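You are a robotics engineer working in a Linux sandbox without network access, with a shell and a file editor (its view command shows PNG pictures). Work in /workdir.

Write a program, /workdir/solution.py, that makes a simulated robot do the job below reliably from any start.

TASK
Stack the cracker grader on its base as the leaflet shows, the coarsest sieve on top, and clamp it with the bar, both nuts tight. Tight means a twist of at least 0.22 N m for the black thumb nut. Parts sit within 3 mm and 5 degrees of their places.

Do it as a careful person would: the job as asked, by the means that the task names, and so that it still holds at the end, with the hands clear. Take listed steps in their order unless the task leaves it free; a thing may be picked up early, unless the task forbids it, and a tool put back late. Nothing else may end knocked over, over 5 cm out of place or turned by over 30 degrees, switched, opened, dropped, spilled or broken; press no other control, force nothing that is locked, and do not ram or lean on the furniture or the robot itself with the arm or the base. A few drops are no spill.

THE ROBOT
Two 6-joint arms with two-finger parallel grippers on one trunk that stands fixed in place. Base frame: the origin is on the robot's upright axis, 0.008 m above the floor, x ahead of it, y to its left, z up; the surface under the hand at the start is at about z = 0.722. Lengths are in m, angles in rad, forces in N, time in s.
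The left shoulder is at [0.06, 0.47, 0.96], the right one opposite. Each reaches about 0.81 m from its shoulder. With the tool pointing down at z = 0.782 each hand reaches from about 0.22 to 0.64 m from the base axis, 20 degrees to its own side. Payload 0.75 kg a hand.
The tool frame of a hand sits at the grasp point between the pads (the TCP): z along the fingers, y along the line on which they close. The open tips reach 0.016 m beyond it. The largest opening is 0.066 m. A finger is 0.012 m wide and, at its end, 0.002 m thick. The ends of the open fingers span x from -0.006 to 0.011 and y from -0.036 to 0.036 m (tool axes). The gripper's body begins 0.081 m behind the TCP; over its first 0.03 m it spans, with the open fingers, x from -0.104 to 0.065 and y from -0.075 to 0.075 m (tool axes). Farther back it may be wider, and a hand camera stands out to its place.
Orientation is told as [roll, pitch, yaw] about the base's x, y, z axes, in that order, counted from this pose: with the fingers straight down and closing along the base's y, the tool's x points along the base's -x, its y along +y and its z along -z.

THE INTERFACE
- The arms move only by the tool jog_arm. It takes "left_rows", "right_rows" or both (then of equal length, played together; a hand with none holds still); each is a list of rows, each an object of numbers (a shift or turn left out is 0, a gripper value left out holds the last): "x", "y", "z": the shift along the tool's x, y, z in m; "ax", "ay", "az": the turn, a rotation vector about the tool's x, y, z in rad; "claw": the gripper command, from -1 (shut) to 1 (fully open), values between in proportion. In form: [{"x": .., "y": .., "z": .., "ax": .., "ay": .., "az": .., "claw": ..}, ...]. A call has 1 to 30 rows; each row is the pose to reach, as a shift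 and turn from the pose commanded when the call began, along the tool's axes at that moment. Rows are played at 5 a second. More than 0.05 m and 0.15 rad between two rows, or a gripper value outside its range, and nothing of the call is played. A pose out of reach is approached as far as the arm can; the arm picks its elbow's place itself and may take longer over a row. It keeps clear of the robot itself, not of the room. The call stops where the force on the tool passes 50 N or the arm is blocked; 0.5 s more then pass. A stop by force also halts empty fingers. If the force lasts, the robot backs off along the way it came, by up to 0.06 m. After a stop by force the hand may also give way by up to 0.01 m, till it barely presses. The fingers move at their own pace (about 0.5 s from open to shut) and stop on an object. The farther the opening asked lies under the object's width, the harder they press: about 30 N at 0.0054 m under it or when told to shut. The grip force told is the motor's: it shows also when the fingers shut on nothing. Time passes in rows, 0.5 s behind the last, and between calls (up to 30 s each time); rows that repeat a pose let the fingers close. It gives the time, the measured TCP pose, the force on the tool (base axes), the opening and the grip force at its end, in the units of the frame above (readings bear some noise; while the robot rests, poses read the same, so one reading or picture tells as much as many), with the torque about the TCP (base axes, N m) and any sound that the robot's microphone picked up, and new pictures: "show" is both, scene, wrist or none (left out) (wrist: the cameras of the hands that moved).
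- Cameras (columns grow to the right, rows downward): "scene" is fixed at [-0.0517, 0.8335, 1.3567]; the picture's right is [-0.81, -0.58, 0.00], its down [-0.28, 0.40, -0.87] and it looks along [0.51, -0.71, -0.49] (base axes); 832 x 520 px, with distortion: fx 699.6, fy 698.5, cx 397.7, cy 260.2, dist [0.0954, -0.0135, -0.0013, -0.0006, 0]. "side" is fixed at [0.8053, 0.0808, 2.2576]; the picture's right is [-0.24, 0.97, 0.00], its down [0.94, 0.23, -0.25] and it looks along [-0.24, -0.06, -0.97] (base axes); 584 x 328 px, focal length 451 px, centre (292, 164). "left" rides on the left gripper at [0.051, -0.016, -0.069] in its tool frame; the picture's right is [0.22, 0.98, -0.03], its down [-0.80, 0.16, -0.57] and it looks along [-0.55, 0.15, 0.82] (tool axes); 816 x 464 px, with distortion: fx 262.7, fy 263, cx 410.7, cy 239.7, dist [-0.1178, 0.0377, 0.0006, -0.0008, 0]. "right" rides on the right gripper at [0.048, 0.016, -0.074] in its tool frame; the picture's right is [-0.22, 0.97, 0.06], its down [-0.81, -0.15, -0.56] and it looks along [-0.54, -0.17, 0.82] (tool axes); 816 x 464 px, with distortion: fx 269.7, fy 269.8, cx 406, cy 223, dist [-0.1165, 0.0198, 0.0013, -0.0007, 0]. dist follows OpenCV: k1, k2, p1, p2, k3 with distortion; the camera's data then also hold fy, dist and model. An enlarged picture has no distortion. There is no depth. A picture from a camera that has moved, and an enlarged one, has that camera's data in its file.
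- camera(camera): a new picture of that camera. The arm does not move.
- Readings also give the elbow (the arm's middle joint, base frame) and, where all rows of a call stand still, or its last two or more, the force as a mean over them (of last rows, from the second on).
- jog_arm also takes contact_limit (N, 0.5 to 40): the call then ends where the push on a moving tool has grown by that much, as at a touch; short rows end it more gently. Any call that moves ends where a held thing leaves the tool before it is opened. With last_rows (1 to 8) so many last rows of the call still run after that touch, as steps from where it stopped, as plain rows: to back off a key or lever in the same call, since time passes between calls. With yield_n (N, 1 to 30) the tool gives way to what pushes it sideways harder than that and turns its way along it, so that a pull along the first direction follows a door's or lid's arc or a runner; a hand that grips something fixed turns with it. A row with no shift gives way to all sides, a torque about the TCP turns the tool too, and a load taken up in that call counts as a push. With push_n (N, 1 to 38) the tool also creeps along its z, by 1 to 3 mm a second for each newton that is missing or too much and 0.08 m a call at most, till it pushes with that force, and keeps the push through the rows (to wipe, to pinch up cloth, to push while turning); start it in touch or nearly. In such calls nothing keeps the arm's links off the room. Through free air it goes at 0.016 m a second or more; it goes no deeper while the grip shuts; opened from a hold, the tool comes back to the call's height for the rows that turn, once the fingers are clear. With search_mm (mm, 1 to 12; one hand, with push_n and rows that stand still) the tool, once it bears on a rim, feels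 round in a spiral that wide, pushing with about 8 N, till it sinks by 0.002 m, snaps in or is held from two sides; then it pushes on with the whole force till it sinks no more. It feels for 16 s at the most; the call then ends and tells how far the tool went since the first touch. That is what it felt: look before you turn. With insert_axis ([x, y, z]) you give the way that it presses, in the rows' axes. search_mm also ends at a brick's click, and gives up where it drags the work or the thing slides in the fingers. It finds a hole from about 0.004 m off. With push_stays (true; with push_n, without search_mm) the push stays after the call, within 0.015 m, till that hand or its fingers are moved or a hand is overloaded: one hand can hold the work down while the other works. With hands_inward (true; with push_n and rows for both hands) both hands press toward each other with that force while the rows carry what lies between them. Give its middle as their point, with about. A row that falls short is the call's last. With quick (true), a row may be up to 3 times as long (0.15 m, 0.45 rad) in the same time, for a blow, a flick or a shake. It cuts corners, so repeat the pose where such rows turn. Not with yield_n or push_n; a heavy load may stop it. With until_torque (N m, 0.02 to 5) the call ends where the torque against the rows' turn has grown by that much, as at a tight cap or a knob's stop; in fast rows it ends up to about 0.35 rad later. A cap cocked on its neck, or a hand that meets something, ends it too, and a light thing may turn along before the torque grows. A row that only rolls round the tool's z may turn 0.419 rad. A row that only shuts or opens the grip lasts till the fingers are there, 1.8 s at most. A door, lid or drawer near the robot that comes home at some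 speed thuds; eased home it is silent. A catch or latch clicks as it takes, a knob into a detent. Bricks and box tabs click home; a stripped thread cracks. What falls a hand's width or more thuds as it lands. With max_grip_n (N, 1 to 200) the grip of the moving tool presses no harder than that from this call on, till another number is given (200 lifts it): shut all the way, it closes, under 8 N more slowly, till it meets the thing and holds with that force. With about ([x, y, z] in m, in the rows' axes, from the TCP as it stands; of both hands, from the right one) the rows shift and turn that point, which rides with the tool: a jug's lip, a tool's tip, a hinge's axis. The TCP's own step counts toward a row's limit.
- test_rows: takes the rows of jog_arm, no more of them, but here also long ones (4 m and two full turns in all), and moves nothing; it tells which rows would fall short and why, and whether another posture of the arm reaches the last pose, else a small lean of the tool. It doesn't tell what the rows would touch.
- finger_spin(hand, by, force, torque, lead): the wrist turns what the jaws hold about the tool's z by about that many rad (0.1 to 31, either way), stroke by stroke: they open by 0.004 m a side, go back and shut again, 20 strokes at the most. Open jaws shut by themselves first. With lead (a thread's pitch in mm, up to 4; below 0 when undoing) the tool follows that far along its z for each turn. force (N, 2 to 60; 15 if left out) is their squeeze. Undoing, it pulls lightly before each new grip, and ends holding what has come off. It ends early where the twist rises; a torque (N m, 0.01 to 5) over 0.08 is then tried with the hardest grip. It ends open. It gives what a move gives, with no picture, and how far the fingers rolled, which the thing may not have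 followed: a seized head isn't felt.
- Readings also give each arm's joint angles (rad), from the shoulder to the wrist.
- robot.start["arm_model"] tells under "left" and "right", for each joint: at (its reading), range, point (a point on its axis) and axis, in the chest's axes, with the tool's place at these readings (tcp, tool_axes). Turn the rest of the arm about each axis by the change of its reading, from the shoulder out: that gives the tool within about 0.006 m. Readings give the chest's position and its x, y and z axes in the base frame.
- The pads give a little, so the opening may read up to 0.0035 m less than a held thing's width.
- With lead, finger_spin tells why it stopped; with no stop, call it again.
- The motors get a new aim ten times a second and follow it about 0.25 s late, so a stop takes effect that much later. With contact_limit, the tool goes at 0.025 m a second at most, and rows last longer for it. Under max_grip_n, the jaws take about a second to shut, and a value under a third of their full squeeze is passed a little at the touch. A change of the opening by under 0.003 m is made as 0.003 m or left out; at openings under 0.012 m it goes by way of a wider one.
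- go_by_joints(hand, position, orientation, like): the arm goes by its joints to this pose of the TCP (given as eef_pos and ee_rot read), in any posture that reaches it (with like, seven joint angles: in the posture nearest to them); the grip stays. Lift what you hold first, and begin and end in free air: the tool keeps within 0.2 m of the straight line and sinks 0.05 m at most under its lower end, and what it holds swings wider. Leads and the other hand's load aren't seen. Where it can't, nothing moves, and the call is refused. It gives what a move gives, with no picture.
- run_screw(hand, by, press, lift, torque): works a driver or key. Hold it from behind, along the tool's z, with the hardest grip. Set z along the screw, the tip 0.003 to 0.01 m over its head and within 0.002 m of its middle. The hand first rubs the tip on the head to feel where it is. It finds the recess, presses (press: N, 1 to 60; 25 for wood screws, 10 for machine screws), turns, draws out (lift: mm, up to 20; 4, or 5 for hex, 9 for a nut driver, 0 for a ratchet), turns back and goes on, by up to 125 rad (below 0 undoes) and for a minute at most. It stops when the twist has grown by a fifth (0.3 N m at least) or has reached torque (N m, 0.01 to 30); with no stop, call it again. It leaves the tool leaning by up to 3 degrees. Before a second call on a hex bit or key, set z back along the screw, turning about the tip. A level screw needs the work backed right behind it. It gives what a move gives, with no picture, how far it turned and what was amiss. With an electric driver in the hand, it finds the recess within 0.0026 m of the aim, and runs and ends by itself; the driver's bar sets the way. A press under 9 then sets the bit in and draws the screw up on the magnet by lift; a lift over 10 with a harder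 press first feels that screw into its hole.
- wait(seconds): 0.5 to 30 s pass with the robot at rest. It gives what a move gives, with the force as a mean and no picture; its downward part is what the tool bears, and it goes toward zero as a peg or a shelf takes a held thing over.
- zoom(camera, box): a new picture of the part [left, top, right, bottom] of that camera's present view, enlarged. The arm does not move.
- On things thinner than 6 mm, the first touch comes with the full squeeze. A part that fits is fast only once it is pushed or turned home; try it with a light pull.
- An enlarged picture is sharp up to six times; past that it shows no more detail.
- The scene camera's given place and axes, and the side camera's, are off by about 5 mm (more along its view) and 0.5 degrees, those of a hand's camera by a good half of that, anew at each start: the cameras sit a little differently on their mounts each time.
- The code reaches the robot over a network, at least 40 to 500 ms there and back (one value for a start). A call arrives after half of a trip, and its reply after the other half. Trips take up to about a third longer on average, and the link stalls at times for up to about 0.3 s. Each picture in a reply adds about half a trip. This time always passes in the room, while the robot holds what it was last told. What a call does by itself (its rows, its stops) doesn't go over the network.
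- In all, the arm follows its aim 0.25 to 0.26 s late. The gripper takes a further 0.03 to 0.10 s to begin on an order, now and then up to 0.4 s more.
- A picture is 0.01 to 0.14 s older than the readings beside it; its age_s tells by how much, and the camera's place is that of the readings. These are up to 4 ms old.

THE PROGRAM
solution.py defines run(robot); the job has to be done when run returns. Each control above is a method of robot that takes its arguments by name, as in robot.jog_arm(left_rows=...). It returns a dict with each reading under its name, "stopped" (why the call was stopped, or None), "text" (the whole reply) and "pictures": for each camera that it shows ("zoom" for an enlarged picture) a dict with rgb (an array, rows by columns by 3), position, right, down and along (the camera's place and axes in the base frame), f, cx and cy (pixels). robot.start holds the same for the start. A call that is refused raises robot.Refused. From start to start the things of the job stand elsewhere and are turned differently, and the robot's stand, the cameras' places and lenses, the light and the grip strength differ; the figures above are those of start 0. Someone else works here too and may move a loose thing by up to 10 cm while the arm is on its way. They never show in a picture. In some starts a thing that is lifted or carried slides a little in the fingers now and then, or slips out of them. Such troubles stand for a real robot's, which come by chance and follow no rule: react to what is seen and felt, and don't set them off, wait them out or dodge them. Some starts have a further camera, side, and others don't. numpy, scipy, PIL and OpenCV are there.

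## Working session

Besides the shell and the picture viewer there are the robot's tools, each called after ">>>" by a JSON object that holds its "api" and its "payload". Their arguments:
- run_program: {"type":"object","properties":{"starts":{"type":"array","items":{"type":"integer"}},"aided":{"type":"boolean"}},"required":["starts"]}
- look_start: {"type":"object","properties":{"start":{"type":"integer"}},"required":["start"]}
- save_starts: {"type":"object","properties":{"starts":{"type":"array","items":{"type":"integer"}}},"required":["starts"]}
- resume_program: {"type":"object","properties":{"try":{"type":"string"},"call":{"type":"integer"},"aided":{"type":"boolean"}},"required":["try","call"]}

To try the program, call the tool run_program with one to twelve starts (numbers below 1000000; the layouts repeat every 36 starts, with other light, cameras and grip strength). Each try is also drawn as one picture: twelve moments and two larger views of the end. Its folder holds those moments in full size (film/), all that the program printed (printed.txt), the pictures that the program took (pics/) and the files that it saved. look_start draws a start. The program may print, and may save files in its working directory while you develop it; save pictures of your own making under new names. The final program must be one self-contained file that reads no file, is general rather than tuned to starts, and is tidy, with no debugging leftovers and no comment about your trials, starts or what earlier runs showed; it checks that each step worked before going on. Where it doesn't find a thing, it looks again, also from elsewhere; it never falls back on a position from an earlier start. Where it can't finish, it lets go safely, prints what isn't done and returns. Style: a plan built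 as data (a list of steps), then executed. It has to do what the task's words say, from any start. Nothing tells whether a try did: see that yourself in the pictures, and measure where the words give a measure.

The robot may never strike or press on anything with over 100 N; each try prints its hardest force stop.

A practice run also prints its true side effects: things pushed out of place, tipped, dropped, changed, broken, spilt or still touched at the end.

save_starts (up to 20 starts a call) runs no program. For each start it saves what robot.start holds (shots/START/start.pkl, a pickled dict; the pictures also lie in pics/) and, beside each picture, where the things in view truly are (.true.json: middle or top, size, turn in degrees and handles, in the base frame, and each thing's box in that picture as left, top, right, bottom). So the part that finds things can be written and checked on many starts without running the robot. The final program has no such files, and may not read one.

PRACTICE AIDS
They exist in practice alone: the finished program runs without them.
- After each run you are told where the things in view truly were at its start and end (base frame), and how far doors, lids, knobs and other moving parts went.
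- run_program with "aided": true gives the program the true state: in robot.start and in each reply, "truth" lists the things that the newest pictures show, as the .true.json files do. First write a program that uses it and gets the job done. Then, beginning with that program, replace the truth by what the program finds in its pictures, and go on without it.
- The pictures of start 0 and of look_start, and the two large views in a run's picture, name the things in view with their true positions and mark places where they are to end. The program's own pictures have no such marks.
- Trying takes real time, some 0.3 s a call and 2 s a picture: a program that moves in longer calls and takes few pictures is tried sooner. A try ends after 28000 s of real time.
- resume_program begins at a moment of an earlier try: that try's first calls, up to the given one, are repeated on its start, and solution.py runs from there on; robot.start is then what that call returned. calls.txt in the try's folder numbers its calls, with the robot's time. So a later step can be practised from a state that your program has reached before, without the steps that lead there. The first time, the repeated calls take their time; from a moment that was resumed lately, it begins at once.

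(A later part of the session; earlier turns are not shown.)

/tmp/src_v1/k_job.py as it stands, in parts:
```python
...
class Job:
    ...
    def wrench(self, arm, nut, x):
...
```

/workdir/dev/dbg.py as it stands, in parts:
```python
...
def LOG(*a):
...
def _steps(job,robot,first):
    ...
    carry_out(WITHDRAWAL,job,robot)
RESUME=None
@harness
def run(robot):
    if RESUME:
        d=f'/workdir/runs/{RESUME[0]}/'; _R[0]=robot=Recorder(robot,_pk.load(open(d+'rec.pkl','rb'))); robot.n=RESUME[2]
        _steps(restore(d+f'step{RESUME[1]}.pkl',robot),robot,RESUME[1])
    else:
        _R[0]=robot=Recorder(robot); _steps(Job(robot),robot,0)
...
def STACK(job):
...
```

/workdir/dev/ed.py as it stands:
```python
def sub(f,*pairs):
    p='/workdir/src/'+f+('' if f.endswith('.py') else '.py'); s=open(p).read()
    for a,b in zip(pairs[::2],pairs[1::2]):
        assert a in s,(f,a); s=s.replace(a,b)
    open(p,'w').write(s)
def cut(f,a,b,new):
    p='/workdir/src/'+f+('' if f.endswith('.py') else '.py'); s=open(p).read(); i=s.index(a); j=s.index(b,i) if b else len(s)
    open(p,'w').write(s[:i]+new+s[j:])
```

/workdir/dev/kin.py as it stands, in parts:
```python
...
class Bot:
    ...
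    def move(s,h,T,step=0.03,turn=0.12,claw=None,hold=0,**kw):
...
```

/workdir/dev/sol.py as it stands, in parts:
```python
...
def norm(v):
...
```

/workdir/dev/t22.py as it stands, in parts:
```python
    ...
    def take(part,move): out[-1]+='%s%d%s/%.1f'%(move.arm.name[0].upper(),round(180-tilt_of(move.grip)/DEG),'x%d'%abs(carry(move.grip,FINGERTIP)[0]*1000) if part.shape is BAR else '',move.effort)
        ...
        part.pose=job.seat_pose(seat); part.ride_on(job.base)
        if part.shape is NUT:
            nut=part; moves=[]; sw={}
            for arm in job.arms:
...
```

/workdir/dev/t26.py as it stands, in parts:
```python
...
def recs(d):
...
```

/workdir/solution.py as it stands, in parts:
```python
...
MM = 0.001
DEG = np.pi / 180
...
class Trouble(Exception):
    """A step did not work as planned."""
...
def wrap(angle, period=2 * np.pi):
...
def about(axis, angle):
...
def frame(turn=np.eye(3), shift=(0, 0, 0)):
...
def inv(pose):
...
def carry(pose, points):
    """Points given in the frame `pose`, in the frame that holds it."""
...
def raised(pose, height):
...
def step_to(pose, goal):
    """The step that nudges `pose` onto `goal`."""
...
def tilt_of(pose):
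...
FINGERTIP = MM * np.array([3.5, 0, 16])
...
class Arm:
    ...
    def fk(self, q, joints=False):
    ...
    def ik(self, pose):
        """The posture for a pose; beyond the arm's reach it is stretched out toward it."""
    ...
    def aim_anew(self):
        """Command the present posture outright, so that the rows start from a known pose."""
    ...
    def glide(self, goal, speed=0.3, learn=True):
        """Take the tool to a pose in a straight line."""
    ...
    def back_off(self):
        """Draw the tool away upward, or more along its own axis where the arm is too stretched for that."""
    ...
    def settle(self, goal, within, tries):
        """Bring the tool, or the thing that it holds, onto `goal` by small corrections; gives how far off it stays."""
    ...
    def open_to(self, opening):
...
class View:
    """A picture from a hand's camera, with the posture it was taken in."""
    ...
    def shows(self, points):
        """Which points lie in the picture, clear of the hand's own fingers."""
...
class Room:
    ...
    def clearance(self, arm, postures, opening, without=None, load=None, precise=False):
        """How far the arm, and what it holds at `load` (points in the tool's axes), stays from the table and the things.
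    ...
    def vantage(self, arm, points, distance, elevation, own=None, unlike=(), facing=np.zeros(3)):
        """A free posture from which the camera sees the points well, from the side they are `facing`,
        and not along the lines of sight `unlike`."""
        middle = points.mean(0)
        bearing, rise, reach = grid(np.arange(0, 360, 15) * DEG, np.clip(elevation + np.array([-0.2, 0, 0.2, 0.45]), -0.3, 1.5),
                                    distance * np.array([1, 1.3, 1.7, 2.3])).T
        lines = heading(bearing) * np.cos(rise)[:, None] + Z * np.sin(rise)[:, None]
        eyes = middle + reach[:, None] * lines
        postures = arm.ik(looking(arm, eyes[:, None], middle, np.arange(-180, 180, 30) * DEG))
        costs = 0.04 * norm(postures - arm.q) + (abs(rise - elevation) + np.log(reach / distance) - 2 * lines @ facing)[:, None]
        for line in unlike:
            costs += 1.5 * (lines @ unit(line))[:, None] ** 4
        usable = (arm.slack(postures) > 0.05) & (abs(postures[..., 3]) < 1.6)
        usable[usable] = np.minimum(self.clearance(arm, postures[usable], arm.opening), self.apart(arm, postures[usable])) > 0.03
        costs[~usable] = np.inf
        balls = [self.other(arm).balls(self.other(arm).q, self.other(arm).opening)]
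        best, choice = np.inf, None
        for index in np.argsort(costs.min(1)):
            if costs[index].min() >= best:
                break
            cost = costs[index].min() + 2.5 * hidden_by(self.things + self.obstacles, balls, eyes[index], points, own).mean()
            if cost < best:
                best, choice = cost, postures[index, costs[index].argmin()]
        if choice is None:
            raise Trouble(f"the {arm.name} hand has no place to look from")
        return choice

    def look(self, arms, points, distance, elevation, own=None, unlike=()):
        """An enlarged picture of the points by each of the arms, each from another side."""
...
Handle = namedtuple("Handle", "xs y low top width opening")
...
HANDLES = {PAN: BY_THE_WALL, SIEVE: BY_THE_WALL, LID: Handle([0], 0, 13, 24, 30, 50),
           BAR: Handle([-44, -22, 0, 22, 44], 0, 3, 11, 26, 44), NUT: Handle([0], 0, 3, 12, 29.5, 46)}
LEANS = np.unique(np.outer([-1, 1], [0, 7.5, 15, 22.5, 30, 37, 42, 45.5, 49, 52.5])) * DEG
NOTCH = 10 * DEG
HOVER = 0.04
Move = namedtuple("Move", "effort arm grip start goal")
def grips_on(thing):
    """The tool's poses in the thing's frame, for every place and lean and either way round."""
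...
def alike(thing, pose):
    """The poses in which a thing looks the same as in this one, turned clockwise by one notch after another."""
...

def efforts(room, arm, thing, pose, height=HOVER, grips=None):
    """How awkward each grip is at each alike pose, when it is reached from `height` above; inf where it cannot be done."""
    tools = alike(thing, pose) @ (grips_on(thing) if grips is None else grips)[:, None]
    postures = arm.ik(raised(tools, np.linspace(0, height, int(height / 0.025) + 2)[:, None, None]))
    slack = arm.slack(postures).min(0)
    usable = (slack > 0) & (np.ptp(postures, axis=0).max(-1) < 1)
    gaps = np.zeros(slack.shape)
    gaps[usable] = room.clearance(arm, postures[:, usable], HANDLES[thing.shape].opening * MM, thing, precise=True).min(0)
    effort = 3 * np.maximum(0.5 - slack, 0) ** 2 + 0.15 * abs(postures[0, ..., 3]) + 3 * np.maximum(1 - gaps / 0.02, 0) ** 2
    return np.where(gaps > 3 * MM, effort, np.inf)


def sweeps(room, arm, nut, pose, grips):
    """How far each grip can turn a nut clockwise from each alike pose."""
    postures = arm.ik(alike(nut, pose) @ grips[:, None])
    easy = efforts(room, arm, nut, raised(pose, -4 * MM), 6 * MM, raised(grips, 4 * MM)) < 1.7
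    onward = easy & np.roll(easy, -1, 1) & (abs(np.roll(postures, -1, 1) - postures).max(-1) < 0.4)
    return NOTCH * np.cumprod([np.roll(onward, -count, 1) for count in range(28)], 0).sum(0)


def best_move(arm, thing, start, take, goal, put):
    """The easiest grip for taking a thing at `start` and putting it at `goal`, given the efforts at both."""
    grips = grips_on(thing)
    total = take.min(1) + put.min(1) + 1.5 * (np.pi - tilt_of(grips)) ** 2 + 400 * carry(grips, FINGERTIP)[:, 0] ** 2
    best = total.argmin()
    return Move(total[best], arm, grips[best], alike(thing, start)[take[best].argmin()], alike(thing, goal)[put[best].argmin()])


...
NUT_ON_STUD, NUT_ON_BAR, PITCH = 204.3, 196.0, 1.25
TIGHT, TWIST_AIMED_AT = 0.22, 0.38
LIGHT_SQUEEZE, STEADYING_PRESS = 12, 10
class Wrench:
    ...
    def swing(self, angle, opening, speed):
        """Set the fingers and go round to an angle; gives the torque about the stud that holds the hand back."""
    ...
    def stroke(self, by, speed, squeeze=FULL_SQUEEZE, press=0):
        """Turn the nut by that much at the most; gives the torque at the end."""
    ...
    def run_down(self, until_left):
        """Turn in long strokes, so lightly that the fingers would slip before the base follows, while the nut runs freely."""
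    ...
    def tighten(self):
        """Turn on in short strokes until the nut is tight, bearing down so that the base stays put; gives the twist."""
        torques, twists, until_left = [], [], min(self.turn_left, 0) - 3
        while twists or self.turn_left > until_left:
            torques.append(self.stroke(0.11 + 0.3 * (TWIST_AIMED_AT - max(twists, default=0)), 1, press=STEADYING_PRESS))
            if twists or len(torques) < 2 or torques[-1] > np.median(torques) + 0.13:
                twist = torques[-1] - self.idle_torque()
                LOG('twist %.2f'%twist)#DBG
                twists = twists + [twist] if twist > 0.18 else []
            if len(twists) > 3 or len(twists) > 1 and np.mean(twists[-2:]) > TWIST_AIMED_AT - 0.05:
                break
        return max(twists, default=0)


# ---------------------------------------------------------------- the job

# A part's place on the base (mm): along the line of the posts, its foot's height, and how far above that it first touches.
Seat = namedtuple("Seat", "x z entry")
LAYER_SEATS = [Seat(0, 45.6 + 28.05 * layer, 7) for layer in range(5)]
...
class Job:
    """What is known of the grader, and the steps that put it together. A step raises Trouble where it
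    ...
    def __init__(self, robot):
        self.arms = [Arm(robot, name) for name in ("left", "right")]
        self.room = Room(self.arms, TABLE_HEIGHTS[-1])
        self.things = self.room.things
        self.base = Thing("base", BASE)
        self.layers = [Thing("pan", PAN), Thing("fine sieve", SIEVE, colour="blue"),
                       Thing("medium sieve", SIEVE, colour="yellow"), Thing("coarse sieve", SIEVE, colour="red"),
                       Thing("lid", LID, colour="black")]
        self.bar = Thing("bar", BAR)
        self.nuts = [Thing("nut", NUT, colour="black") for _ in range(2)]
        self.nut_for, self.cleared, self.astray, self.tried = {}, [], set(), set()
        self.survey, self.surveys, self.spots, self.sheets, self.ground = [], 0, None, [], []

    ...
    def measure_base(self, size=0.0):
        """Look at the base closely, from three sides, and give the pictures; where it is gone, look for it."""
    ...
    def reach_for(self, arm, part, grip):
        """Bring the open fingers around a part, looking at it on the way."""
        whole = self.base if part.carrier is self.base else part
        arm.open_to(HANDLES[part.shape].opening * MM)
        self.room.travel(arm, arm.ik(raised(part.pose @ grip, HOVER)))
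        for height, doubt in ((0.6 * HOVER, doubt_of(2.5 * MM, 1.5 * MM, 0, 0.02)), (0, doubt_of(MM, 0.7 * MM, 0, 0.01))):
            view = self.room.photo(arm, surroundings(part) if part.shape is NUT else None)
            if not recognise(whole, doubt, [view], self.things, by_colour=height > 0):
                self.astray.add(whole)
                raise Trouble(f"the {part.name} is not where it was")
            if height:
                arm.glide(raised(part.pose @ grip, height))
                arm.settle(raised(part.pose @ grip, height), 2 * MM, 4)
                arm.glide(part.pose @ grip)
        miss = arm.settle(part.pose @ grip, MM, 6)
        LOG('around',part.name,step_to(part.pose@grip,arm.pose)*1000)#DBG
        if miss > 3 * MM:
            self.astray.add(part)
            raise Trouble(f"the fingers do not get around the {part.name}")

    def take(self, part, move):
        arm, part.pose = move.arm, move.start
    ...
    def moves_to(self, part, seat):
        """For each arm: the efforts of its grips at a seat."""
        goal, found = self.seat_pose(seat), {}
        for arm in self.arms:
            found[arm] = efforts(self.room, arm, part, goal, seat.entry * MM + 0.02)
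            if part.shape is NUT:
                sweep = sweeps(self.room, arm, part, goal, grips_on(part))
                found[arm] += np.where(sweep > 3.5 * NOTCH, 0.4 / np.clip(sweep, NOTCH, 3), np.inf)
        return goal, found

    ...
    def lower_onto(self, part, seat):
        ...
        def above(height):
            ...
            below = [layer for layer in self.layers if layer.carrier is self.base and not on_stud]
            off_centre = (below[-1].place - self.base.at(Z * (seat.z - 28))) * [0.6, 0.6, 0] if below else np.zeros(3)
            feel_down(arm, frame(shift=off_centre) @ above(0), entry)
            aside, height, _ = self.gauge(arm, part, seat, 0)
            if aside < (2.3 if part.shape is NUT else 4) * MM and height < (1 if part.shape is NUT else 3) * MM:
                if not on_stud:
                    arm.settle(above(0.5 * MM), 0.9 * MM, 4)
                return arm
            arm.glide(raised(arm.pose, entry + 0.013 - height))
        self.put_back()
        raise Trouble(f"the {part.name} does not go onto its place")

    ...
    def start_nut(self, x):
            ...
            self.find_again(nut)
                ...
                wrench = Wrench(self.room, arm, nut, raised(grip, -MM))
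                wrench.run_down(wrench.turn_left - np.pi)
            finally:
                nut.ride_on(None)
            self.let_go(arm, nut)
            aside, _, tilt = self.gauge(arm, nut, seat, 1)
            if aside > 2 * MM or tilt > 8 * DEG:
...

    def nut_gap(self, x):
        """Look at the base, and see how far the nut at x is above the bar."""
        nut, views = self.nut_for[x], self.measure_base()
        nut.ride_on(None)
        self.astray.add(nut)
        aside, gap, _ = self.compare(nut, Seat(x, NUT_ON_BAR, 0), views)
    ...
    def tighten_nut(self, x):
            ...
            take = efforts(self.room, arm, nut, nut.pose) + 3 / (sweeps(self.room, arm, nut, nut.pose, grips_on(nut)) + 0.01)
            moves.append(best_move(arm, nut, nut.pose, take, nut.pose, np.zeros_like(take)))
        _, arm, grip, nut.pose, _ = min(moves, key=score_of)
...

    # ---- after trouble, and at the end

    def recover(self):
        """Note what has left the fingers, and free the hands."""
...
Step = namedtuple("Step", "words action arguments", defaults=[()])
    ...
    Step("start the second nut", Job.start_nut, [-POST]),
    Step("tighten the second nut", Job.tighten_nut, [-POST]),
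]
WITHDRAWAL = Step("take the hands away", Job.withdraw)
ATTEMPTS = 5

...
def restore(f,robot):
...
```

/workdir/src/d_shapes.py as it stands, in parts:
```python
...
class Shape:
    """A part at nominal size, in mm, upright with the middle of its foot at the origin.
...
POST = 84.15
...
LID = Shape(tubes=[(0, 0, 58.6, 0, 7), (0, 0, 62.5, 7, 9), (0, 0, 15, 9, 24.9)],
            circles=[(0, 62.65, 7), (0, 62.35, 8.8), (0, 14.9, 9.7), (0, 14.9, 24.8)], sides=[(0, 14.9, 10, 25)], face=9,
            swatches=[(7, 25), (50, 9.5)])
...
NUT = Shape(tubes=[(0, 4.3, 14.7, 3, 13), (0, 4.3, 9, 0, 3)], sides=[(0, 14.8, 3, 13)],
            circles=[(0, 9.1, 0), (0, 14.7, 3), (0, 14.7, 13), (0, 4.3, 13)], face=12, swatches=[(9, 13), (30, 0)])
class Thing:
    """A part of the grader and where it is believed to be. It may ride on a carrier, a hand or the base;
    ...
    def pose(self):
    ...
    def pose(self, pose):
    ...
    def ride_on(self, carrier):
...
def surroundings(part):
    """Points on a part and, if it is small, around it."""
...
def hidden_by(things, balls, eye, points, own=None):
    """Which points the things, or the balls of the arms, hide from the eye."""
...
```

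```bash
cd /workdir && grep -n "def looking" -A12 src/*.py | cut -d- -f3- ; sed -n 62,168p src/d_shapes.py; sed -n '/^def recognise/,/^def /p' src/h_find.py
```

```text
src/c_view.py:174:def looking(arm, eye, target, spin):
    """Tool poses that put the camera at `eye` with `target` in the part of the picture above the fingers.

    With no spin the camera is on the side of the hand that faces the shoulder.
    """
    def axes(along, up):
        side = unit(np.cross(up, along))
        return np.stack([side, np.cross(along, side), along], -1)

    along = unit(target - eye)
    outward = unit((eye - arm.shoulder) * [1, 1, 0])
    wanted = rot(along * np.asarray(spin)[..., None]) @ axes(along, outward + 0.5 * Z)
    return frame(wanted @ axes(unit(np.array([0, -0.48, 1])), Y).T, eye) @ inv(arm.mount)
            hidden |= enter < leave
        return hidden

    def distance(self, points):
        """Signed distance from points to the solids."""
        def outside(*excess):
            return np.sqrt(sum(np.maximum(e, 0) ** 2 for e in excess)) + np.minimum(np.max(excess, 0), 0)

        x, y, z = np.moveaxis(points, -1, 0)
        found = [outside(abs(x) - length, abs(y) - width, np.maximum(foot - z, z - top))
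                 for length, width, foot, top in self.boxes]
        for middle, inner, outer, foot, top in self.tubes:
            radius = np.hypot(x - middle, y)
            found.append(outside(np.maximum(radius - outer, (inner or -1) - radius), np.maximum(foot - z, z - top)))
        return np.min(found, 0)


def on_posts(*rows):
    return [(x,) + row for x in (POST, -POST) for row in rows]


POST = 84.15
RING_WALL = [(0, 59.5, 65.9, 44, 50.2), (0, 61, 65.9, 44, 51.6)]
RING_EDGES = [(0, 59.5, 44.6), (0, 59.6, 50.2), (0, 65.9, 44.3), (0, 65.9, 51.6)]
RING = Shape(tubes=RING_WALL, circles=RING_EDGES, face=50, swatches=[(63, 51.6), (42, 44.3)])
BASE = Shape(tubes=RING_WALL + on_posts((0, 6.5, 44, 183.7), (0, 3.7, 183, 205.8)), boxes=[(100, 75, 0, 44.3)],
             circles=RING_EDGES + on_posts((6.5, 183.7), (2.9, 205.8)), sides=on_posts((6.5, 46, 183), (3.75, 184, 205)),
             face=50)
WALL = [(0, 59.6, 62.5, 7, 34), (0, 61, 62.5, 7, 35)]
RIM = dict(circles=[(0, 62.55, 35), (0, 59.65, 34), (0, 62.65, 7)], sides=[(0, 62.5, 7, 35)], face=35,
           swatches=[(59.6, 25)])
SIEVE = Shape(tubes=WALL + [(0, 55, 58.6, 0, 7)], **RIM)
PAN = Shape(tubes=WALL + [(0, 0, 58.6, 0, 7)], **RIM)
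LID = Shape(tubes=[(0, 0, 58.6, 0, 7), (0, 0, 62.5, 7, 9), (0, 0, 15, 9, 24.9)],
            circles=[(0, 62.65, 7), (0, 62.35, 8.8), (0, 14.9, 9.7), (0, 14.9, 24.8)], sides=[(0, 14.9, 10, 25)], face=9,
            swatches=[(7, 25), (50, 9.5)])
BAR = Shape(boxes=[(99.8, 12.9, 0, 12)], circles=on_posts((4.8, 12)), rectangles=[(99.8, 12.8, 12), (99.8, 12.9, 0.1)],
            face=12)
NUT = Shape(tubes=[(0, 4.3, 14.7, 3, 13), (0, 4.3, 9, 0, 3)], sides=[(0, 14.8, 3, 13)],
            circles=[(0, 9.1, 0), (0, 14.7, 3), (0, 14.7, 13), (0, 4.3, 13)], face=12, swatches=[(9, 13), (30, 0)])


class Thing:
    """A part of the grader and where it is believed to be. It may ride on a carrier, a hand or the base;
    `own` is its pose in the carrier's frame."""

    def __init__(self, name, shape, pose=None, scale=1.0, colour="pale"):
        self.name, self.shape, self.own, self.scale, self.colour, self.carrier = name, shape, pose, scale, colour, None

    @property
    def pose(self):
        return self.own if self.carrier is None else self.carrier.pose @ self.own

    @pose.setter
    def pose(self, pose):
        self.own = pose if self.carrier is None else inv(self.carrier.pose) @ pose

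    def ride_on(self, carrier):
        self.carrier, self.pose = carrier, self.pose

    @property
    def place(self):
        return self.pose[:3, 3]

    @property
    def height(self):
        return self.shape.height * self.scale

    @property
    def radius(self):
        return self.shape.radius * self.scale

    @property
    def outline(self):
        return self.edges(self.place + X)[0]

    def local(self, points):
        return (points - self.place) @ self.pose[:3, :3] / self.scale

    def at(self, points):
        """Points of the nominal shape, in mm, in the base frame."""
        return carry(self.pose, np.asarray(points) * MM * self.scale)

    def edges(self, eye):
        points, directions = self.shape.edges(self.local(eye))
        return self.at(points / MM), directions @ self.pose[:3, :3].T

    def distance(self, points):
        return self.shape.distance(self.local(points)) * self.scale


def surroundings(part):
    """Points on a part and, if it is small, around it."""
    return np.vstack([part.outline, part.at(grid((-25, 25), (-25, 25), [5]))])


def hidden_by(things, balls, eye, points, own=None):
    """Which points the things, or the balls of the arms, hide from the eye."""
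    hidden = np.zeros(len(points), bool)
    for thing in things:
        ends = points if thing is own else points + 4 * MM * unit(eye - points)
        hidden |= thing.shape.hides(thing.local(eye), thing.local(ends), (-0.3 if thing is own else 0.5) * MM)
    for centres, radii in balls:
        lines = unit(points - eye)
        along = np.clip(lines @ (centres - eye).T, 0, norm(points - eye)[:, None] - 3 * MM)
        hidden |= (norm(eye + along[..., None] * lines[:, None] - centres) < 1.15 * radii + MM).any(1)
    return hidden
def recognise(thing, doubt, views, things, by_colour=True, least=0.5):
    """Fit a thing near where it is believed to be; False, leaving its pose, where it is not there."""
    undo = remember([thing, *things])
    before=[thing.pose]#DBG
    standing_out = search(thing, doubt, views, things)
    match = refine({thing: doubt}, views, things)
    LOG('rec',thing.name,len(views),step_to(before[0],thing.pose)*1000,'out %.2f match %.2f'%(standing_out,match),colour_of(thing,views,things))#DBG
    if match > least and standing_out > 0.08 and (not by_colour or colour_of(thing, views, things) == thing.colour):
        return True
    undo()
    return False


def find(thing, doubt, views, things, middle, half, heights):
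```

```bash
cd /workdir/dev && cat > t29.py <<'EOF'
from t26 import *
def offs(R,first,last=9999):
    R=[R[0]]+[r for r in R[1:] if not isinstance(r[2],str)]; prev=None
    for i in range(first,min(last,len(R))):
        T={t['name']:t for t in R[i][2].get('truth',[]) if 'centre' in t}
        if 'grader base' in T and 'grader lid' in T:
            b=T['grader base']; o=np.array([(np.array(T[n]['centre'])-b['centre'])[:2]*1000 for n in('crumb pan','fine sieve','medium sieve','coarse sieve','grader lid') if n in T]).mean(0)
            if prev is None or norm(o-prev)>.95: print(i,R[i][0],o,b['centre'],b['yaw'],b['tilt']); prev=o
if __name__=='__main__': offs(recs('028_start855'),640)
EOF
python3 t29.py | head -30; cd ..; dev/lg 028_start855 | awk '/^STEP 13/,/^DONE/' | grep -E "wrench|creep|twist|t[1-9] s0" | cut -c1-140; for d in runs/02[5-8]_*; do grep -E "fitted bar| base \[" $d/log.txt | grep -v gauge | grep " l(" | sed -E 's/.* l\(([^|]*)\|.*/\1;/' | tr '\n' ' '; echo $d; done
```

```text
640 zoom [-0.2  0. ] [0.54, 0.005, 0.818] -40.0 0
680 jog_arm [-0.4  1. ] [0.541, 0.005, 0.818] -40.0 0
685 jog_arm [0.6 0.8] [0.54, 0.005, 0.818] -40.0 0
741 jog_arm [0.  1.8] [0.54, 0.001, 0.818] -42.0 0
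743 jog_arm [0.  0.8] [0.54, 0.001, 0.818] -42.0 0
808 jog_arm [-0.6  1.6] [0.54, 0.0, 0.818] -43.0 0
 684 1116 wrench right sweep 40 lean 42 left 44.1
 713 1173 wrench right sweep 50 lean 43 left 31.6
 720 1194 creep [-0.14 -0.74 0. ] drift [-0.07 -0.37 0. ] sweep 50
 740 1258 creep [-1.1 -2.5 0. ] drift [-0.35 -0.99 0. ] sweep 50
 747 1280 creep [-0.4 -1.2 0. ] drift [-0.5 -1.6 0. ] sweep 50
 767 1343 creep [-0.25 -0.75 0. ] drift [-0.6 -1.8 0. ] sweep 50
 787 1402 twist -0.05
 814 1447 twist 0.19
 819 1455 twist 0.18
 824 1463 twist 0.40
 828 1469 twist 0.29
-0.6 -0.2; -0.2 -1.2; -0.4 -1.1; runs/025_start113
-1.1 0.3; -0.6 0.1; -0.6 0.2; runs/025_start195
-0.3 1.2; -0.5 1.1; -0.4 0.7; runs/025_start215
0.8 2.0; 0.5 1.7; 0.2 1.4; runs/025_start225
-0.3 -0.5; -0.5 -0.1; -0.6 -0.3; runs/025_start244
1.3 -0.0; -0.1 -1.0; -0.1 -1.3; -0.3 -1.6; 0.1 -1.5; runs/025_start256
1.8 0.4; runs/026_start256
-0.1 -1.0; 0.3 -0.4; runs/027_start256
-0.4 0.5; -0.2 0.9; -0.2 0.8; -0.1 0.7; -0.3 0.6; runs/028_start737
0.1 -0.5; -0.7 -0.4; -0.1 -0.2; runs/028_start775
runs/028_start815
-1.4 0.6; -1.4 0.5; -1.9 1.8; runs/028_start855
0.8 -0.5; 0.3 -1.0; -0.1 -1.3; runs/028_start894
1.2 0.2; 1.1 0.1; 0.9 0.1; runs/028_start934
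0.3 0.2; 0.3 0.1; 0.1 0.2; 0.1 0.2; 0.1 0.2; -0.1 -0.2; runs/028_start948
1.7 -0.5; 1.0 -0.5; 1.0 -0.8; runs/028_start994
```

```bash
cd /workdir && cat > /tmp/e4.py <<'EOF'
import sys; sys.path.insert(0,'/workdir/dev')
from ed import *
# --- grips
cut('g_grip','def efforts','def sweeps','''def efforts(room, arm, thing, pose, height=HOVER, grips=None):
    """How awkward each grip is at each alike pose, when it is reached from `height` above; inf where it cannot be done.

    The margins are narrower for a thing that is in the hand already.
    """
    handle, (least_slack, least_gap) = HANDLES[thing.shape], (-0.06, 1.5 * MM) if thing is arm.held else (0, 3 * MM)
    tools = alike(thing, pose) @ (grips_on(thing) if grips is None else grips)[:, None]
    postures = arm.ik(raised(tools, np.linspace(0, height, int(height / 0.025) + 2)[:, None, None]))
    slack = arm.slack(postures).min(0)
    usable = (slack > least_slack) & (np.ptp(postures, axis=0).max(-1) < 1)
    gaps = np.zeros(slack.shape)
    gaps[usable] = np.min([room.clearance(arm, postures[:, usable], opening * MM, thing, precise=True)
                           for opening in {handle.width, handle.opening}], (0, 1))
    effort = 3 * np.maximum(0.5 - slack, 0) ** 2 + 0.15 * abs(postures[0, ..., 3]) + 3 * np.maximum(1 - gaps / 0.02, 0) ** 2
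    return np.where(gaps > least_gap, effort, np.inf)


''')
cut('g_grip','def best_move','','''def best_move(arm, thing, start, take, goal=None, put=None):
    """The easiest grip for taking a thing at `start` and putting it at `goal`, given the efforts at both.

    An upright hand is preferred, with its camera well above the thing.
    """
    if goal is None:
        goal, put = start, np.zeros_like(take)
    grips = grips_on(thing)
    lean, eye = np.pi - tilt_of(grips), carry(grips, arm.mount[:3, 3])[:, 2] - thing.height
    total = take.min(1) + put.min(1) + 1.5 * lean ** 2 + 1.5 * lean ** 4 + 400 * carry(grips, FINGERTIP)[:, 0] ** 2
    total += np.where(eye > 0.012, 3 * np.maximum(1 - eye / 0.04, 0) ** 2, np.inf)
    best = total.argmin()
    return Move(total[best], arm, grips[best], alike(thing, start)[take[best].argmin()], alike(thing, goal)[put[best].argmin()])
''')
sub('g_grip','''NUT: Handle([0], 0, 3, 12, 29.5, 46)}''','''NUT: Handle([0], 0, 3, 12, 29.5, 46),
           BESIDE_LID: Handle([0], 76, 3, 9, 0, 0)}''')
sub('d_shapes','''BAR = Shape(''','''BESIDE_LID = copy.copy(LID)
BAR = Shape(''')
# --- wrench
sub('j_wrench','''            torques.append(self.stroke(0.11 + 0.3 * (TWIST_AIMED_AT - max(twists, default=0)), 1, press=STEADYING_PRESS))
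''','''            lacking = max(TWIST_AIMED_AT - max(twists, default=0), -0.1)
            torques.append(self.stroke(0.11 + 0.3 * lacking, 1, press=STEADYING_PRESS))
''','''        return max(twists, default=0)
''','''        return max(twists, default=0)

    def let_go(self):
        """Go back to where the hand came down, and up from there."""
        self.swing(0, self.loose, 1.6)
        self.arm.back_off()
''')
# --- vantage
sub('f_room','''        middle = points.mean(0)
''','''        middle, view = (points.min(0) + points.max(0)) / 2, View(arm, arm.robot.start["pictures"][arm.name])
''','''            cost = costs[index].min() + 2.5 * hidden_by(self.things + self.obstacles, balls, eyes[index], points, own).mean()
            if cost < best:
                best, choice = cost, postures[index, costs[index].argmin()]
''','''            hidden = hidden_by(self.things + self.obstacles, balls, eyes[index], points, own)
            for posture, cost in zip(postures[index, usable[index]], costs[index, usable[index]]):
                view.pose = arm.fk(posture) @ arm.mount
                cost += 2.5 * np.mean(hidden | ~view.shows(points))
                if cost < best:
                    best, choice = cost, posture
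''')
# --- job
sub('k_job','''self.astray, self.tried = {}, [], set(), set()''','''self.astray, self.tried, self.grips_used = {}, [], set(), set(), []''',
'''        self.astray.add(part)
        arm.open_to(0)
''','''        self.astray.add(part)
        self.grips_used.append((part, arm, move.grip))
        arm.open_to(0)
''','''        """For each arm: the efforts of its grips at a seat."""''','''        """For each arm: the efforts of its grips at a seat. A grip that has been tried on this part counts as harder."""''',
'''            if part.shape is NUT:
                sweep = sweeps(''','''            for grip in [used[2] for used in self.grips_used if used[:2] == (part, arm)]:
                found[arm] += 0.5 * (norm(step_to(grips_on(part), grip)[:, None]) < 0.1)
            if part.shape is NUT:
                sweep = sweeps(''',
'''            arm.glide(raised(arm.pose, entry + 0.013 - height))
''','''            arm.glide(raised(arm.pose, entry + 0.016 - height))
            arm.settle(above(entry + 0.016), 2 * MM, 3)
''','''                wrench.run_down(wrench.turn_left - np.pi)
''','''                wrench.run_down(wrench.turn_left - np.pi)
                wrench.let_go()
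''','''            self.let_go(arm, nut)
''','','''        self.let_go(arm, nut)
''','''        wrench.let_go()
''','''take, nut.pose, np.zeros_like(take)))''','take))',
'''        nut, views = self.nut_for[x], self.measure_base()
''','''        nut, views = self.nut_for[x], self.measure_base()
        views += self.room.look(self.arms, surroundings(nut), 0.18, 0.3, nut)
''','''    # ---- after trouble, and at the end
''','''    def nudge_lid(self):
        """Push the lid, and with it the layers below, to the middle with the side of the shut fingers."""
        lid = self.layers[-1]
        x, y, z = lid.own[:3, 3]
        rim = Thing("lid's rim", BESIDE_LID, self.base.pose @ frame(about(Z, np.arctan2(-x, y)), z * Z), lid.scale)
        rim.ride_on(self.base)
        askew = (wrap(np.arange(0, 6.28, NOTCH)) / 0.55) ** 4
        moves = [best_move(arm, rim, rim.pose, efforts(self.room, arm, rim, rim.pose) + askew) for arm in self.arms]
        effort, arm, grip, rim.pose, _ = min(moves, key=score_of)
        LOG('nudge',arm.name,'%.2f'%effort,round(180-tilt_of(grip)/DEG),rim.pose[:2,1])#DBG
        if effort > 12:
            raise Trouble("no hand can nudge the lid to the middle")
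        self.reach_for(arm, rim, grip)
        gap = (HANDLES[BESIDE_LID].y * lid.scale - 5) * MM - lid.radius
        for share in (0.3, 0.55, 0.75, 0.9, 1):
            arm.settle(rim.pose @ frame(shift=-share * gap * Y) @ grip, 0.7 * MM, 3)
            LOG('push',step_to(np.eye(4),inv(rim.pose)@arm.pose@inv(grip))[:3]*1000,round(gap*1000,1),STACK(self))#DBG
        arm.glide(raised(rim.pose @ grip, 5 * MM))
        arm.back_off()

    def line_up(self):
        """See that no layer has crept aside within its play."""
        for _ in range(3):
            if norm(self.layers[-1].own[:2, 3]) > 2 * MM:
                try:
                    self.nudge_lid()
                except Trouble:
                    self.recover()
                self.measure_base()
        if max(norm(layer.own[:2, 3]) for layer in self.layers) > 3 * MM:
            raise Trouble("the layers do not stand in line")

    # ---- after trouble, and at the end
''')
sub('l_plan','''Job.tighten_nut, [-POST]),
''','''Job.tighten_nut, [-POST]),
    Step("see that the layers stand in line", Job.line_up),
''','ATTEMPTS = 5','ATTEMPTS = 7')
EOF
python3 /tmp/e4.py; grep -n "self.radius =" src/d_shapes.py; python3 - <<'EOF'
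p='/workdir/dev/dbg.py'; s=open(p).read()
s=s.replace("""        _steps(restore(d+f'step{RESUME[1]}.pkl',robot),robot,RESUME[1])
""","""        import os
        late=not os.path.exists(d+f'step{RESUME[1]}.pkl'); job=restore(d+f'step{RESUME[1]-late}.pkl',robot); job.__dict__.setdefault('grips_used',[])
        if late:
            for a in job.arms: a.take(robot._r.wait(seconds=.5)); a.aim_anew()
            job.nut_for[-POST].own[2,3]=NUT_ON_BAR*MM*job.base.scale; job.nut_gap(-POST)
        _steps(job,robot,RESUME[1])
""")
open(p,'w').write(s)
EOF
dev/mk; sed -i "s/^RESUME=None/RESUME=('028_start855',15,838)/" solution.py; cd dev; (time python3 t22.py 'range(36)') 2>&1 | cut -c1-210
```

```text
18:        self.radius = max(np.r_[self.tubes[:, 2], norm(self.boxes[:, :2])])
 0 p:L15/0.4 f:R22/0.6 m:R22/0.6 c:L22/0.4 l:L30/0.7 b:R37x17/1.7 n:R22/0.8[R30/100] n:R30/1.1^L30/1.0[L22/110]
 1 p:L0/0.1 f:R22/0.9 m:L0/0.0 c:L0/0.0 l:R37/1.4 b:R37x43/2.2 n:R30/1.0^L15/0.4[L0/280] n:R30/1.0[L30/100]
 2 p:R0/0.0 f:R0/0.0 m:R8/0.4 c:L30/0.9 l:L37/1.5 b:R15x1/0.3 n:R8/0.2[R0/280] n:R22/0.9[R30/100]
 3 p:L15/0.4 f:L15/0.3 m:L15/0.4 c:R0/0.0 l:R0/0.0 b:R8x0/0.2 n:R8/0.2[R8/280] n:R8/0.2[R0/280]
 4 p:R15/0.3 f:L30/0.9 m:L30/0.8 c:R22/0.9 l:R22/0.4 b:R22x19/0.5 n:R8/0.2[R0/280] n:R42/2.6[L42/70]
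 5 p:L0/0.0 f:R46/2.5 m:L22/1.0 c:L0/0.0 l:L8/0.1 b:L15x19/0.5 n:R0/0.0>L22/1.0[L30/90] n:R8/0.1>L8/0.2[L0/280]
 6 p:R15/0.5 f:L8/0.1 m:R22/0.5 c:L0/0.0 l:L8/0.0 b:L22x20/0.9 n:R22/0.8[R30/110] n:R30/0.8^L15/0.3[L0/280]
 7 p:R8/0.3 f:L22/0.6 m:L22/0.7 c:L22/0.6 l:R22/0.7 b:R30x18/1.0 n:L22/1.0[L30/100] n:R15/0.5[R22/120]
 8 p:L8/0.1 f:L8/0.1 m:R8/0.2 c:L0/0.0 l:R22/0.4 b:R30x17/0.9 n:R15/0.4[R22/130] n:R37/1.9[L8/280]
 9 p:L8/0.2 f:R30/1.4 m:L0/0.1 c:L8/0.1 l:R30/1.1 b:R42x38/2.7 n:R30/0.8^L30/0.8[L0/280] ?
10 p:L22/0.6 f:R8/0.2 m:L22/0.6 c:R0/0.0 l:L30/1.1 b:R22x2/0.4 n:R0/0.1[R0/280] n:R37/1.9[L37/80]
11 p:L15/0.3 f:L15/0.4 m:L22/0.4 c:R22/0.6 l:R30/1.0 b:R30x19/1.0 n:L37/1.9[L30/90] n:R22/0.6[R22/110]
12 p:L8/0.1 f:R8/0.2 m:L0/0.0 c:L0/0.0 l:R30/0.7 b:R42x20/2.6 n:R22/0.6^L15/0.4[L22/140] n:R22/0.7[L0/280]
13 p:R15/0.4 f:L0/0.0 m:R22/0.4 c:L0/0.0 l:L8/0.0 b:L15x19/0.7 n:R22/0.9[L0/280] n:R30/0.7^L15/0.4[L22/130]
14 p:L0/0.0 f:L0/0.0 m:L8/0.0 c:L22/0.7 l:L15/0.1 b:L8x0/0.1 n:L8/0.2[L0/280] n:L15/0.4[L0/280]
15 p:L0/0.0 f:R37/1.3=(0.40 -0.05 0.82)L37/1.3 m:L8/0.1 c:L0/0.0 l:L30/1.1 b:L0x0/0.0 n:L22/0.9[L22/100] n:R8/0.2>L0/0.2[L0/280]
16 p:R15/0.4 f:L22/0.5 m:L22/0.4 c:R22/0.5 l:L30/0.8 b:R30x19/1.1 n:R22/0.6[R22/110] n:R30/0.7^L37/1.4[L30/100]
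17 p:L8/0.1 f:R37/1.4=(0.40 0.00 0.84)L37/1.3 m:L0/0.0 c:R37/1.4=(0.40 -0.05 0.84)L37/1.3 l:L8/0.0 b:L30x43/2.0 n:L15/0.4[L8/280] n:R8/0.2>L8/0.2[L0/280]
18 p:R22/0.8 f:L8/0.1 m:L0/0.1 c:L8/0.1 l:R30/1.2 b:R37x18/1.5 n:L37/1.9[L15/140] n:R22/0.8[R30/100]
19 p:L0/0.0 f:R37/1.3 m:L0/0.0 c:L0/0.0 l:R42/2.0 b:L30x20/1.7 n:L30/1.3[L30/100] n:R8/0.1>L8/0.2[L0/280]
20 p:R15/0.5 f:R22/0.5 m:L22/0.5 c:L22/0.6 l:L30/0.9 b:R30x17/0.8 n:L37/1.9[L37/90] n:R15/0.5[R22/120]
21 p:L0/0.0 f:L0/0.1 m:L0/0.0 c:R0/0.0 l:R8/0.1 b:R15x20/0.6 n:R8/0.2[R0/280] n:R30/1.1[L37/90]
22 p:R0/0.2 f:R8/0.1 m:L0/0.0 c:L0/0.0 l:L8/0.1 b:L15x20/1.3 n:R37/1.8[L22/130] n:R22/0.7[L0/280]
23 p:R37/1.4=(0.40 0.00 0.83)L37/1.7 f:R49/3.2 m:L0/0.0 c:L0/0.0 l:L15/0.3 b:L30x19/1.5 n:R8/0.1>L15/0.4[L0/280] n:R42/2.8[L42/80]
24 p:L0/0.0 f:L22/0.7 m:R42/1.8 c:L8/0.1 l:L8/0.0 b:L22x19/1.0 n:L8/0.2[L0/280] n:R0/0.0>L22/0.8[L30/100]
25 p:L8/0.2 f:R8/0.1 m:R8/0.1 c:L15/0.2 l:L22/0.4 b:R37x19/2.0 n:R30/0.7^L22/0.5[L0/280] n:R15/0.6[R22/130]
26 p:L15/0.3 f:L15/0.3 m:L15/0.3 c:R0/0.0 l:R8/0.1 b:R15x1/0.3 n:R8/0.2[R0/280] n:R30/1.0[L22/130]
27 p:L22/2.0 f:L30/1.9 m:R30/0.8 c:L22/0.8 l:R37/1.2 b:R30x38/1.3=(0.40 -0.05 0.90)L37x37/2.0 n:R42/2.3[R46/70] n:R37/1.7[L22/110]
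28 p:R37/1.5=(0.40 0.00 0.83)L42/1.9 f:L0/0.0 m:R37/1.6=(0.40 0.00 0.83)L37/1.5 c:L0/0.0 l:L8/0.1 b:L42x39/3.1 n:L30/1.0[L30/90] n:R8/0.2>L15/0.4[L0/280]
29 p:L0/0.0 f:R0/0.0 m:L0/0.0 c:R0/0.0 l:L15/0.1 b:R15x1/0.3 n:R37/1.6[L0/280] n:R0/0.2[R0/280]
30 p:L0/0.0 f:R30/1.0 m:L0/0.0 c:L0/0.0 l:R37/1.6 b:L37x39/2.4 n:L22/0.8[L30/110] n:R30/1.2[L0/280]
31 p:R22/1.1 f:R22/1.3 m:L15/0.2 c:L8/0.1 l:L0/0.0 b:R30x17/1.2 n:R22/0.7[L0/280] n:R30/0.7^L0/0.2[L8/280]
32 p:R22/0.6 f:L8/0.1 m:L0/0.0 c:R22/0.7 l:L0/0.0 b:L22x19/1.0 n:L15/0.6[L0/280] n:R30/1.1^L15/0.4[L22/130]
33 p:L0/0.0 f:L0/0.0 m:L0/0.0 c:R0/0.1 l:R22/0.4 b:R22x21/0.6 n:R15/0.2^L22/0.5[L0/280] n:R8/0.2[R0/280]
34 p:L15/0.2 f:L8/0.1 m:L30/1.2 c:L0/0.0 l:R8/0.1>L8/0.1 b:R42x19/3.5 n:L22/0.8[L15/140] n:R30/1.4[L0/280]
35 p:R15/0.3 f:R15/0.4 m:L8/0.1 c:L0/0.0 l:L8/0.1 b:R30x19/1.0 n:R42/3.1[R22/130] n:R22/0.5^L22/0.4[L0/280]

real	9m13.150s
user	9m2.457s
sys	0m7.457s
```

>>> {"api": "resume_program", "payload": {"try": "028_start855", "call": 838, "aided": true}}

```text
start 855: the program ran to its end; ended at 1718 s after 113 calls; force stops 0; side effects: none; picture: runs/029_start855/film.png
truly, at the start (base frame, m): grader base middle [0.543, 0.004, 0.818], turned -40.0 degrees; crumb pan middle [0.642, 0.365, 0.747], turned 63.0 degrees; fine sieve middle [0.49, 0.224, 0.747], turned 170.0 degrees; medium sieve middle [0.586, -0.395, 0.747], turned -128.0 degrees; coarse sieve middle [0.444, 0.385, 0.747], turned 81.0 degrees; grader lid middle [0.551, -0.18, 0.743], turned -5.0 degrees; clamp bar middle [0.364, -0.263, 0.737], turned 85.0 degrees; black thumb nut middle [0.44, -0.155, 0.737], turned 157.0 degrees; black thumb nut middle [0.423, -0.357, 0.737], turned -180.0 degrees; grader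 parts board middle [0.513, 0.307, 0.727], turned -88.0 degrees; grader parts board middle [0.493, -0.277, 0.727], turned -90.0 degrees
truly, at the end (base frame, m): grader base middle [0.54, 0.0, 0.818], turned -43.0 degrees; crumb pan middle [0.541, 0.0, 0.781], turned 4.0 degrees; fine sieve middle [0.54, 0.001, 0.807], turned 64.0 degrees; medium sieve middle [0.54, 0.002, 0.833], turned -57.0 degrees; coarse sieve middle [0.539, 0.002, 0.859], turned 149.0 degrees; grader lid middle [0.539, 0.002, 0.881], turned 52.0 degrees; clamp bar middle [0.54, 0.001, 0.899], turned -43.0 degrees; black thumb nut middle [0.483, 0.053, 0.911], turned -84.0 degrees; black thumb nut middle [0.597, -0.053, 0.911], turned 110.0 degrees; brown mailer left inner wall middle [0.328, -0.61, 0.724], turned to 0.0 degrees (shut 90.0, open 0.0); brown mailer left wall top middle [0.347, -0.633, 0.724], turned to 0.0 degrees (shut 90.0, open 0.0); brown mailer left back ear middle [0.435, -0.604, 0.724], turned to 0.0 degrees (shut 90.0, open 0.0); brown mailer left outer wall middle [0.366, -0.656, 0.724], turned to 0.0 degrees (shut 90.0, open 0.0); brown mailer left lid wing middle [0.514, -0.559, 0.724], turned to 0.0 degrees (shut 90.0, open 0.0); brown mailer left front ear middle [0.301, -0.713, 0.724], turned to -0.0 degrees (shut 90.0, open 0.0); grader parts board middle [0.513, 0.307, 0.727], turned -88.0 degrees
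truly, parts that move: brown mailer left inner wall turns from 90 (shut) to 0 (open) degrees: 0 at the start, 0 to 0 on the way, 0 at the end; brown mailer left wall top turns from 90 (shut) to 0 (open) degrees: 0 at the start, 0 to 0 on the way, 0 at the end; brown mailer left back ear turns from 90 (shut) to 0 (open) degrees: 0 at the start, 0 to 0 on the way, 0 at the end; brown mailer left outer wall turns from 90 (shut) to 0 (open) degrees: 0 at the start, 0 to 0 on the way, 0 at the end; brown mailer left lid wing turns from 90 (shut) to 0 (open) degrees: 0 at the start, 0 to 0 on the way, 0 at the end; brown mailer left front ear turns from 90 (shut) to 0 (open) degrees: -0 at the start, -0 to -0 on the way, -0 at the end; brown mailer back wall turns from 90 (shut) to 0 (open) degrees: -0 at the start, -0 to -0 on the way, -0 at the end; brown mailer lid turns from 90 (shut) to 0 (open) degrees: -0 at the start, -0 to -0 on the way, -0 at the end
```

```bash
cd /workdir && dev/lg 029 | cut -c1-220 | head -60
```

```text
 848 1520 rec base 3 [0. -2.4 -0.4 1.1 -0.2 -39.7] out 0.29 match 0.95 pale
 848 1520 base [548.7 -0.3 727.4] [-0.54 0.07] 137.1 0.9258 T(540 0 818 y-43 t0 s0.926) p(0.0 1.1|1 0) f(-0.1 1.3|0 1) m(-0.8 1.8|0 2) c(-1.1 1.9|-1 2) l(-1.9 1.9|-2 2) b(0.1 0.9|0 1)
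 853 1531 gauge nut 0.95 base [0. -0.36 0.01 -0.44] miss [-0.1 0.2 -0. 1.1 3.7] TM(-0 0 0.8 t0)
STEP 15 see that the layers stand in line 853 1531 cpu 7
 853 1531 nudge right 2.08 30 [-0.9 0.44]
 858 1549 rec base 1 [0.15 0.76 0.06 0. 0. 0.02] out 0.41 match 0.85 pale
 862 1553 rec base 1 [0.2 -0.3 0.3 0. 0. -1.1] out 0.42 match 0.89 pale
 868 1558 around lid's rim [1.1 0.3 -1. -4. 13.8 7.2]
 871 1560 push [-1. -2.3 -4.8] 7.5 p(0.0 1.2|1 0) f(-0.1 1.4|0 1) m(-0.8 2.0|0 2) c(-1.0 1.6|-1 2) l(-2.2 2.3|-2 2) b(0.1 1.0|0 1)
 873 1562 push [-0.2 -3.8 0.7] 7.5 p(0.0 1.2|1 0) f(-0.1 1.4|0 1) m(-0.8 2.0|0 2) c(-1.0 1.6|-1 2) l(-2.2 2.3|-2 2) b(0.1 1.0|0 1)
 876 1564 push [-0.3 -7.1 -0.4] 7.5 p(0.0 1.2|1 0) f(-0.1 1.4|0 1) m(-0.8 2.0|0 2) c(-1.0 1.6|-1 2) l(-2.2 2.3|-2 2) b(0.1 1.0|0 1)
 879 1567 push [0.7 -6.7 2. ] 7.5 p(0.0 1.2|1 0) f(-0.1 1.4|0 1) m(-0.8 2.0|0 2) c(-1.0 1.6|-1 2) l(-2.2 2.3|-2 2) b(0.1 1.0|0 1)
 881 1568 push [0.8 -6.9 0.1] 7.5 p(0.0 1.2|1 0) f(-0.1 1.4|0 1) m(-0.8 2.0|0 2) c(-1.0 1.6|-1 2) l(-2.2 2.3|-2 2) b(0.1 1.0|0 1)
 891 1597 rec base 3 [-0.1 -0.5 -0. -0.4 0.1 1.3] out 0.32 match 0.95 pale
 891 1597 base [548.9 -0.7 727.7] [-0.55 0.09] 137.1 0.9258 T(540 0 818 y-43 t0 s0.926) p(0.1 1.1|1 0) f(-0.1 1.4|0 1) m(-0.8 2.1|0 2) c(-1.2 2.1|-1 2) l(-2.0 2.0|-2 2) b(-0.0 0.8|0 1)
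 891 1597 nudge right 2.06 30 [-0.9 0.43]
 896 1615 rec base 1 [-0.09 0.55 -0.38 -0. -0. -0.15] out 0.40 match 0.84 pale
 899 1619 rec base 1 [0.1 -0.3 0.2 -0. -0. -1.1] out 0.41 match 0.90 pale
 899 1619 around lid's rim [-0.3 -0.2 -0.2 1.8 0.7 1.8]
 902 1621 push [0.1 -2.1 0.5] 7.5 p(0.1 1.1|1 0) f(-0.1 1.4|0 1) m(-0.8 2.1|0 2) c(-0.9 1.7|-1 2) l(-2.2 2.3|-2 2) b(0.1 1.0|0 1)
 903 1622 push [-0.3 -3.9 -0.4] 7.5 p(0.1 1.1|1 0) f(-0.1 1.4|0 1) m(-0.8 2.1|0 2) c(-0.9 1.7|-1 2) l(-2.2 2.3|-2 2) b(0.1 1.0|0 1)
 906 1624 push [0.6 -6.1 -0.8] 7.5 p(0.1 1.1|1 0) f(-0.1 1.4|0 1) m(-0.8 2.1|0 2) c(-0.9 1.7|-1 2) l(-2.2 2.3|-2 2) b(0.1 1.0|0 1)
 906 1624 push [0.6 -6.1 -0.8] 7.5 p(0.1 1.1|1 0) f(-0.1 1.4|0 1) m(-0.8 2.1|0 2) c(-0.9 1.7|-1 2) l(-2.2 2.3|-2 2) b(0.1 1.0|0 1)
 908 1626 push [0. -7.4 -0.6] 7.5 p(0.1 1.1|1 0) f(-0.1 1.4|0 1) m(-0.8 2.1|0 2) c(-0.9 1.7|-1 2) l(-2.2 2.3|-2 2) b(0.1 1.0|0 1)
 917 1649 rec base 3 [-0.6 -0. 0. 1.3 -0.6 0.4] out 0.41 match 0.91 pale
 917 1649 base [548.4 -0.5 727.5] [-0.58 0.02] 137.0 0.9258 T(540 0 818 y-43 t0 s0.926) p(0.0 0.9|1 0) f(-0.2 1.3|0 1) m(-0.8 1.9|0 2) c(-1.1 1.8|-1 2) l(-1.6 1.8|-1 2) b(0.4 0.7|0 1)
 917 1649 nudge right 2.30 30 [-0.94 0.33]
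 922 1666 rec base 1 [0.6 0.5 -0. -0. 0. 1.9] out 0.37 match 0.84 pale
 925 1670 rec base 1 [-0.02 -0.12 0.21 -0. 0. -0.18] out 0.38 match 0.90 pale
 929 1673 around lid's rim [-0.3 -0.4 0.2 -2.6 10.6 3.7]
 932 1676 push [-0.5 -1.5 -1.9] 7.5 p(0.0 0.9|1 0) f(-0.2 1.3|0 1) m(-0.8 1.9|0 2) c(-0.7 1.5|-1 2) l(-1.9 2.1|-1 2) b(0.3 0.6|0 1)
 934 1677 push [0.1 -4.3 -0.7] 7.5 p(0.0 0.9|1 0) f(-0.2 1.3|0 1) m(-0.8 1.9|0 2) c(-0.7 1.5|-1 2) l(-1.9 2.1|-1 2) b(0.3 0.6|0 1)
 937 1680 push [0.1 -5.2 -0.5] 7.5 p(0.0 0.9|1 0) f(-0.2 1.3|0 1) m(-0.8 1.9|0 2) c(-0.7 1.5|-1 2) l(-1.9 2.1|-1 2) b(0.3 0.6|0 1)
 938 1680 push [-0.6 -6.9 -0.2] 7.5 p(0.0 0.9|1 0) f(-0.2 1.3|0 1) m(-0.8 1.9|0 2) c(-0.7 1.5|-1 2) l(-1.9 2.1|-1 2) b(0.3 0.6|0 1)
 938 1680 push [-0.6 -6.9 -0.2] 7.5 p(0.0 0.9|1 0) f(-0.2 1.3|0 1) m(-0.8 1.9|0 2) c(-0.7 1.5|-1 2) l(-1.9 2.1|-1 2) b(0.3 0.6|0 1)
 947 1707 rec base 3 [0.1 -0.7 0. -1.7 0.8 -0.2] out 0.33 match 0.95 pale
 947 1707 base [549. -0.9 727.7] [-0.54 0.11] 137.1 0.9258 T(540 0 818 y-43 t0 s0.926) p(0.1 1.1|1 0) f(-0.1 1.4|0 1) m(-0.8 2.1|0 2) c(-1.2 2.1|-1 2) l(-1.6 1.9|-1 2) b(-0.0 0.8|0 1)
DONE 947 1707
real time 147.48701286315918 cpu 19.838737674
951 1718.0 s jog_arm
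```

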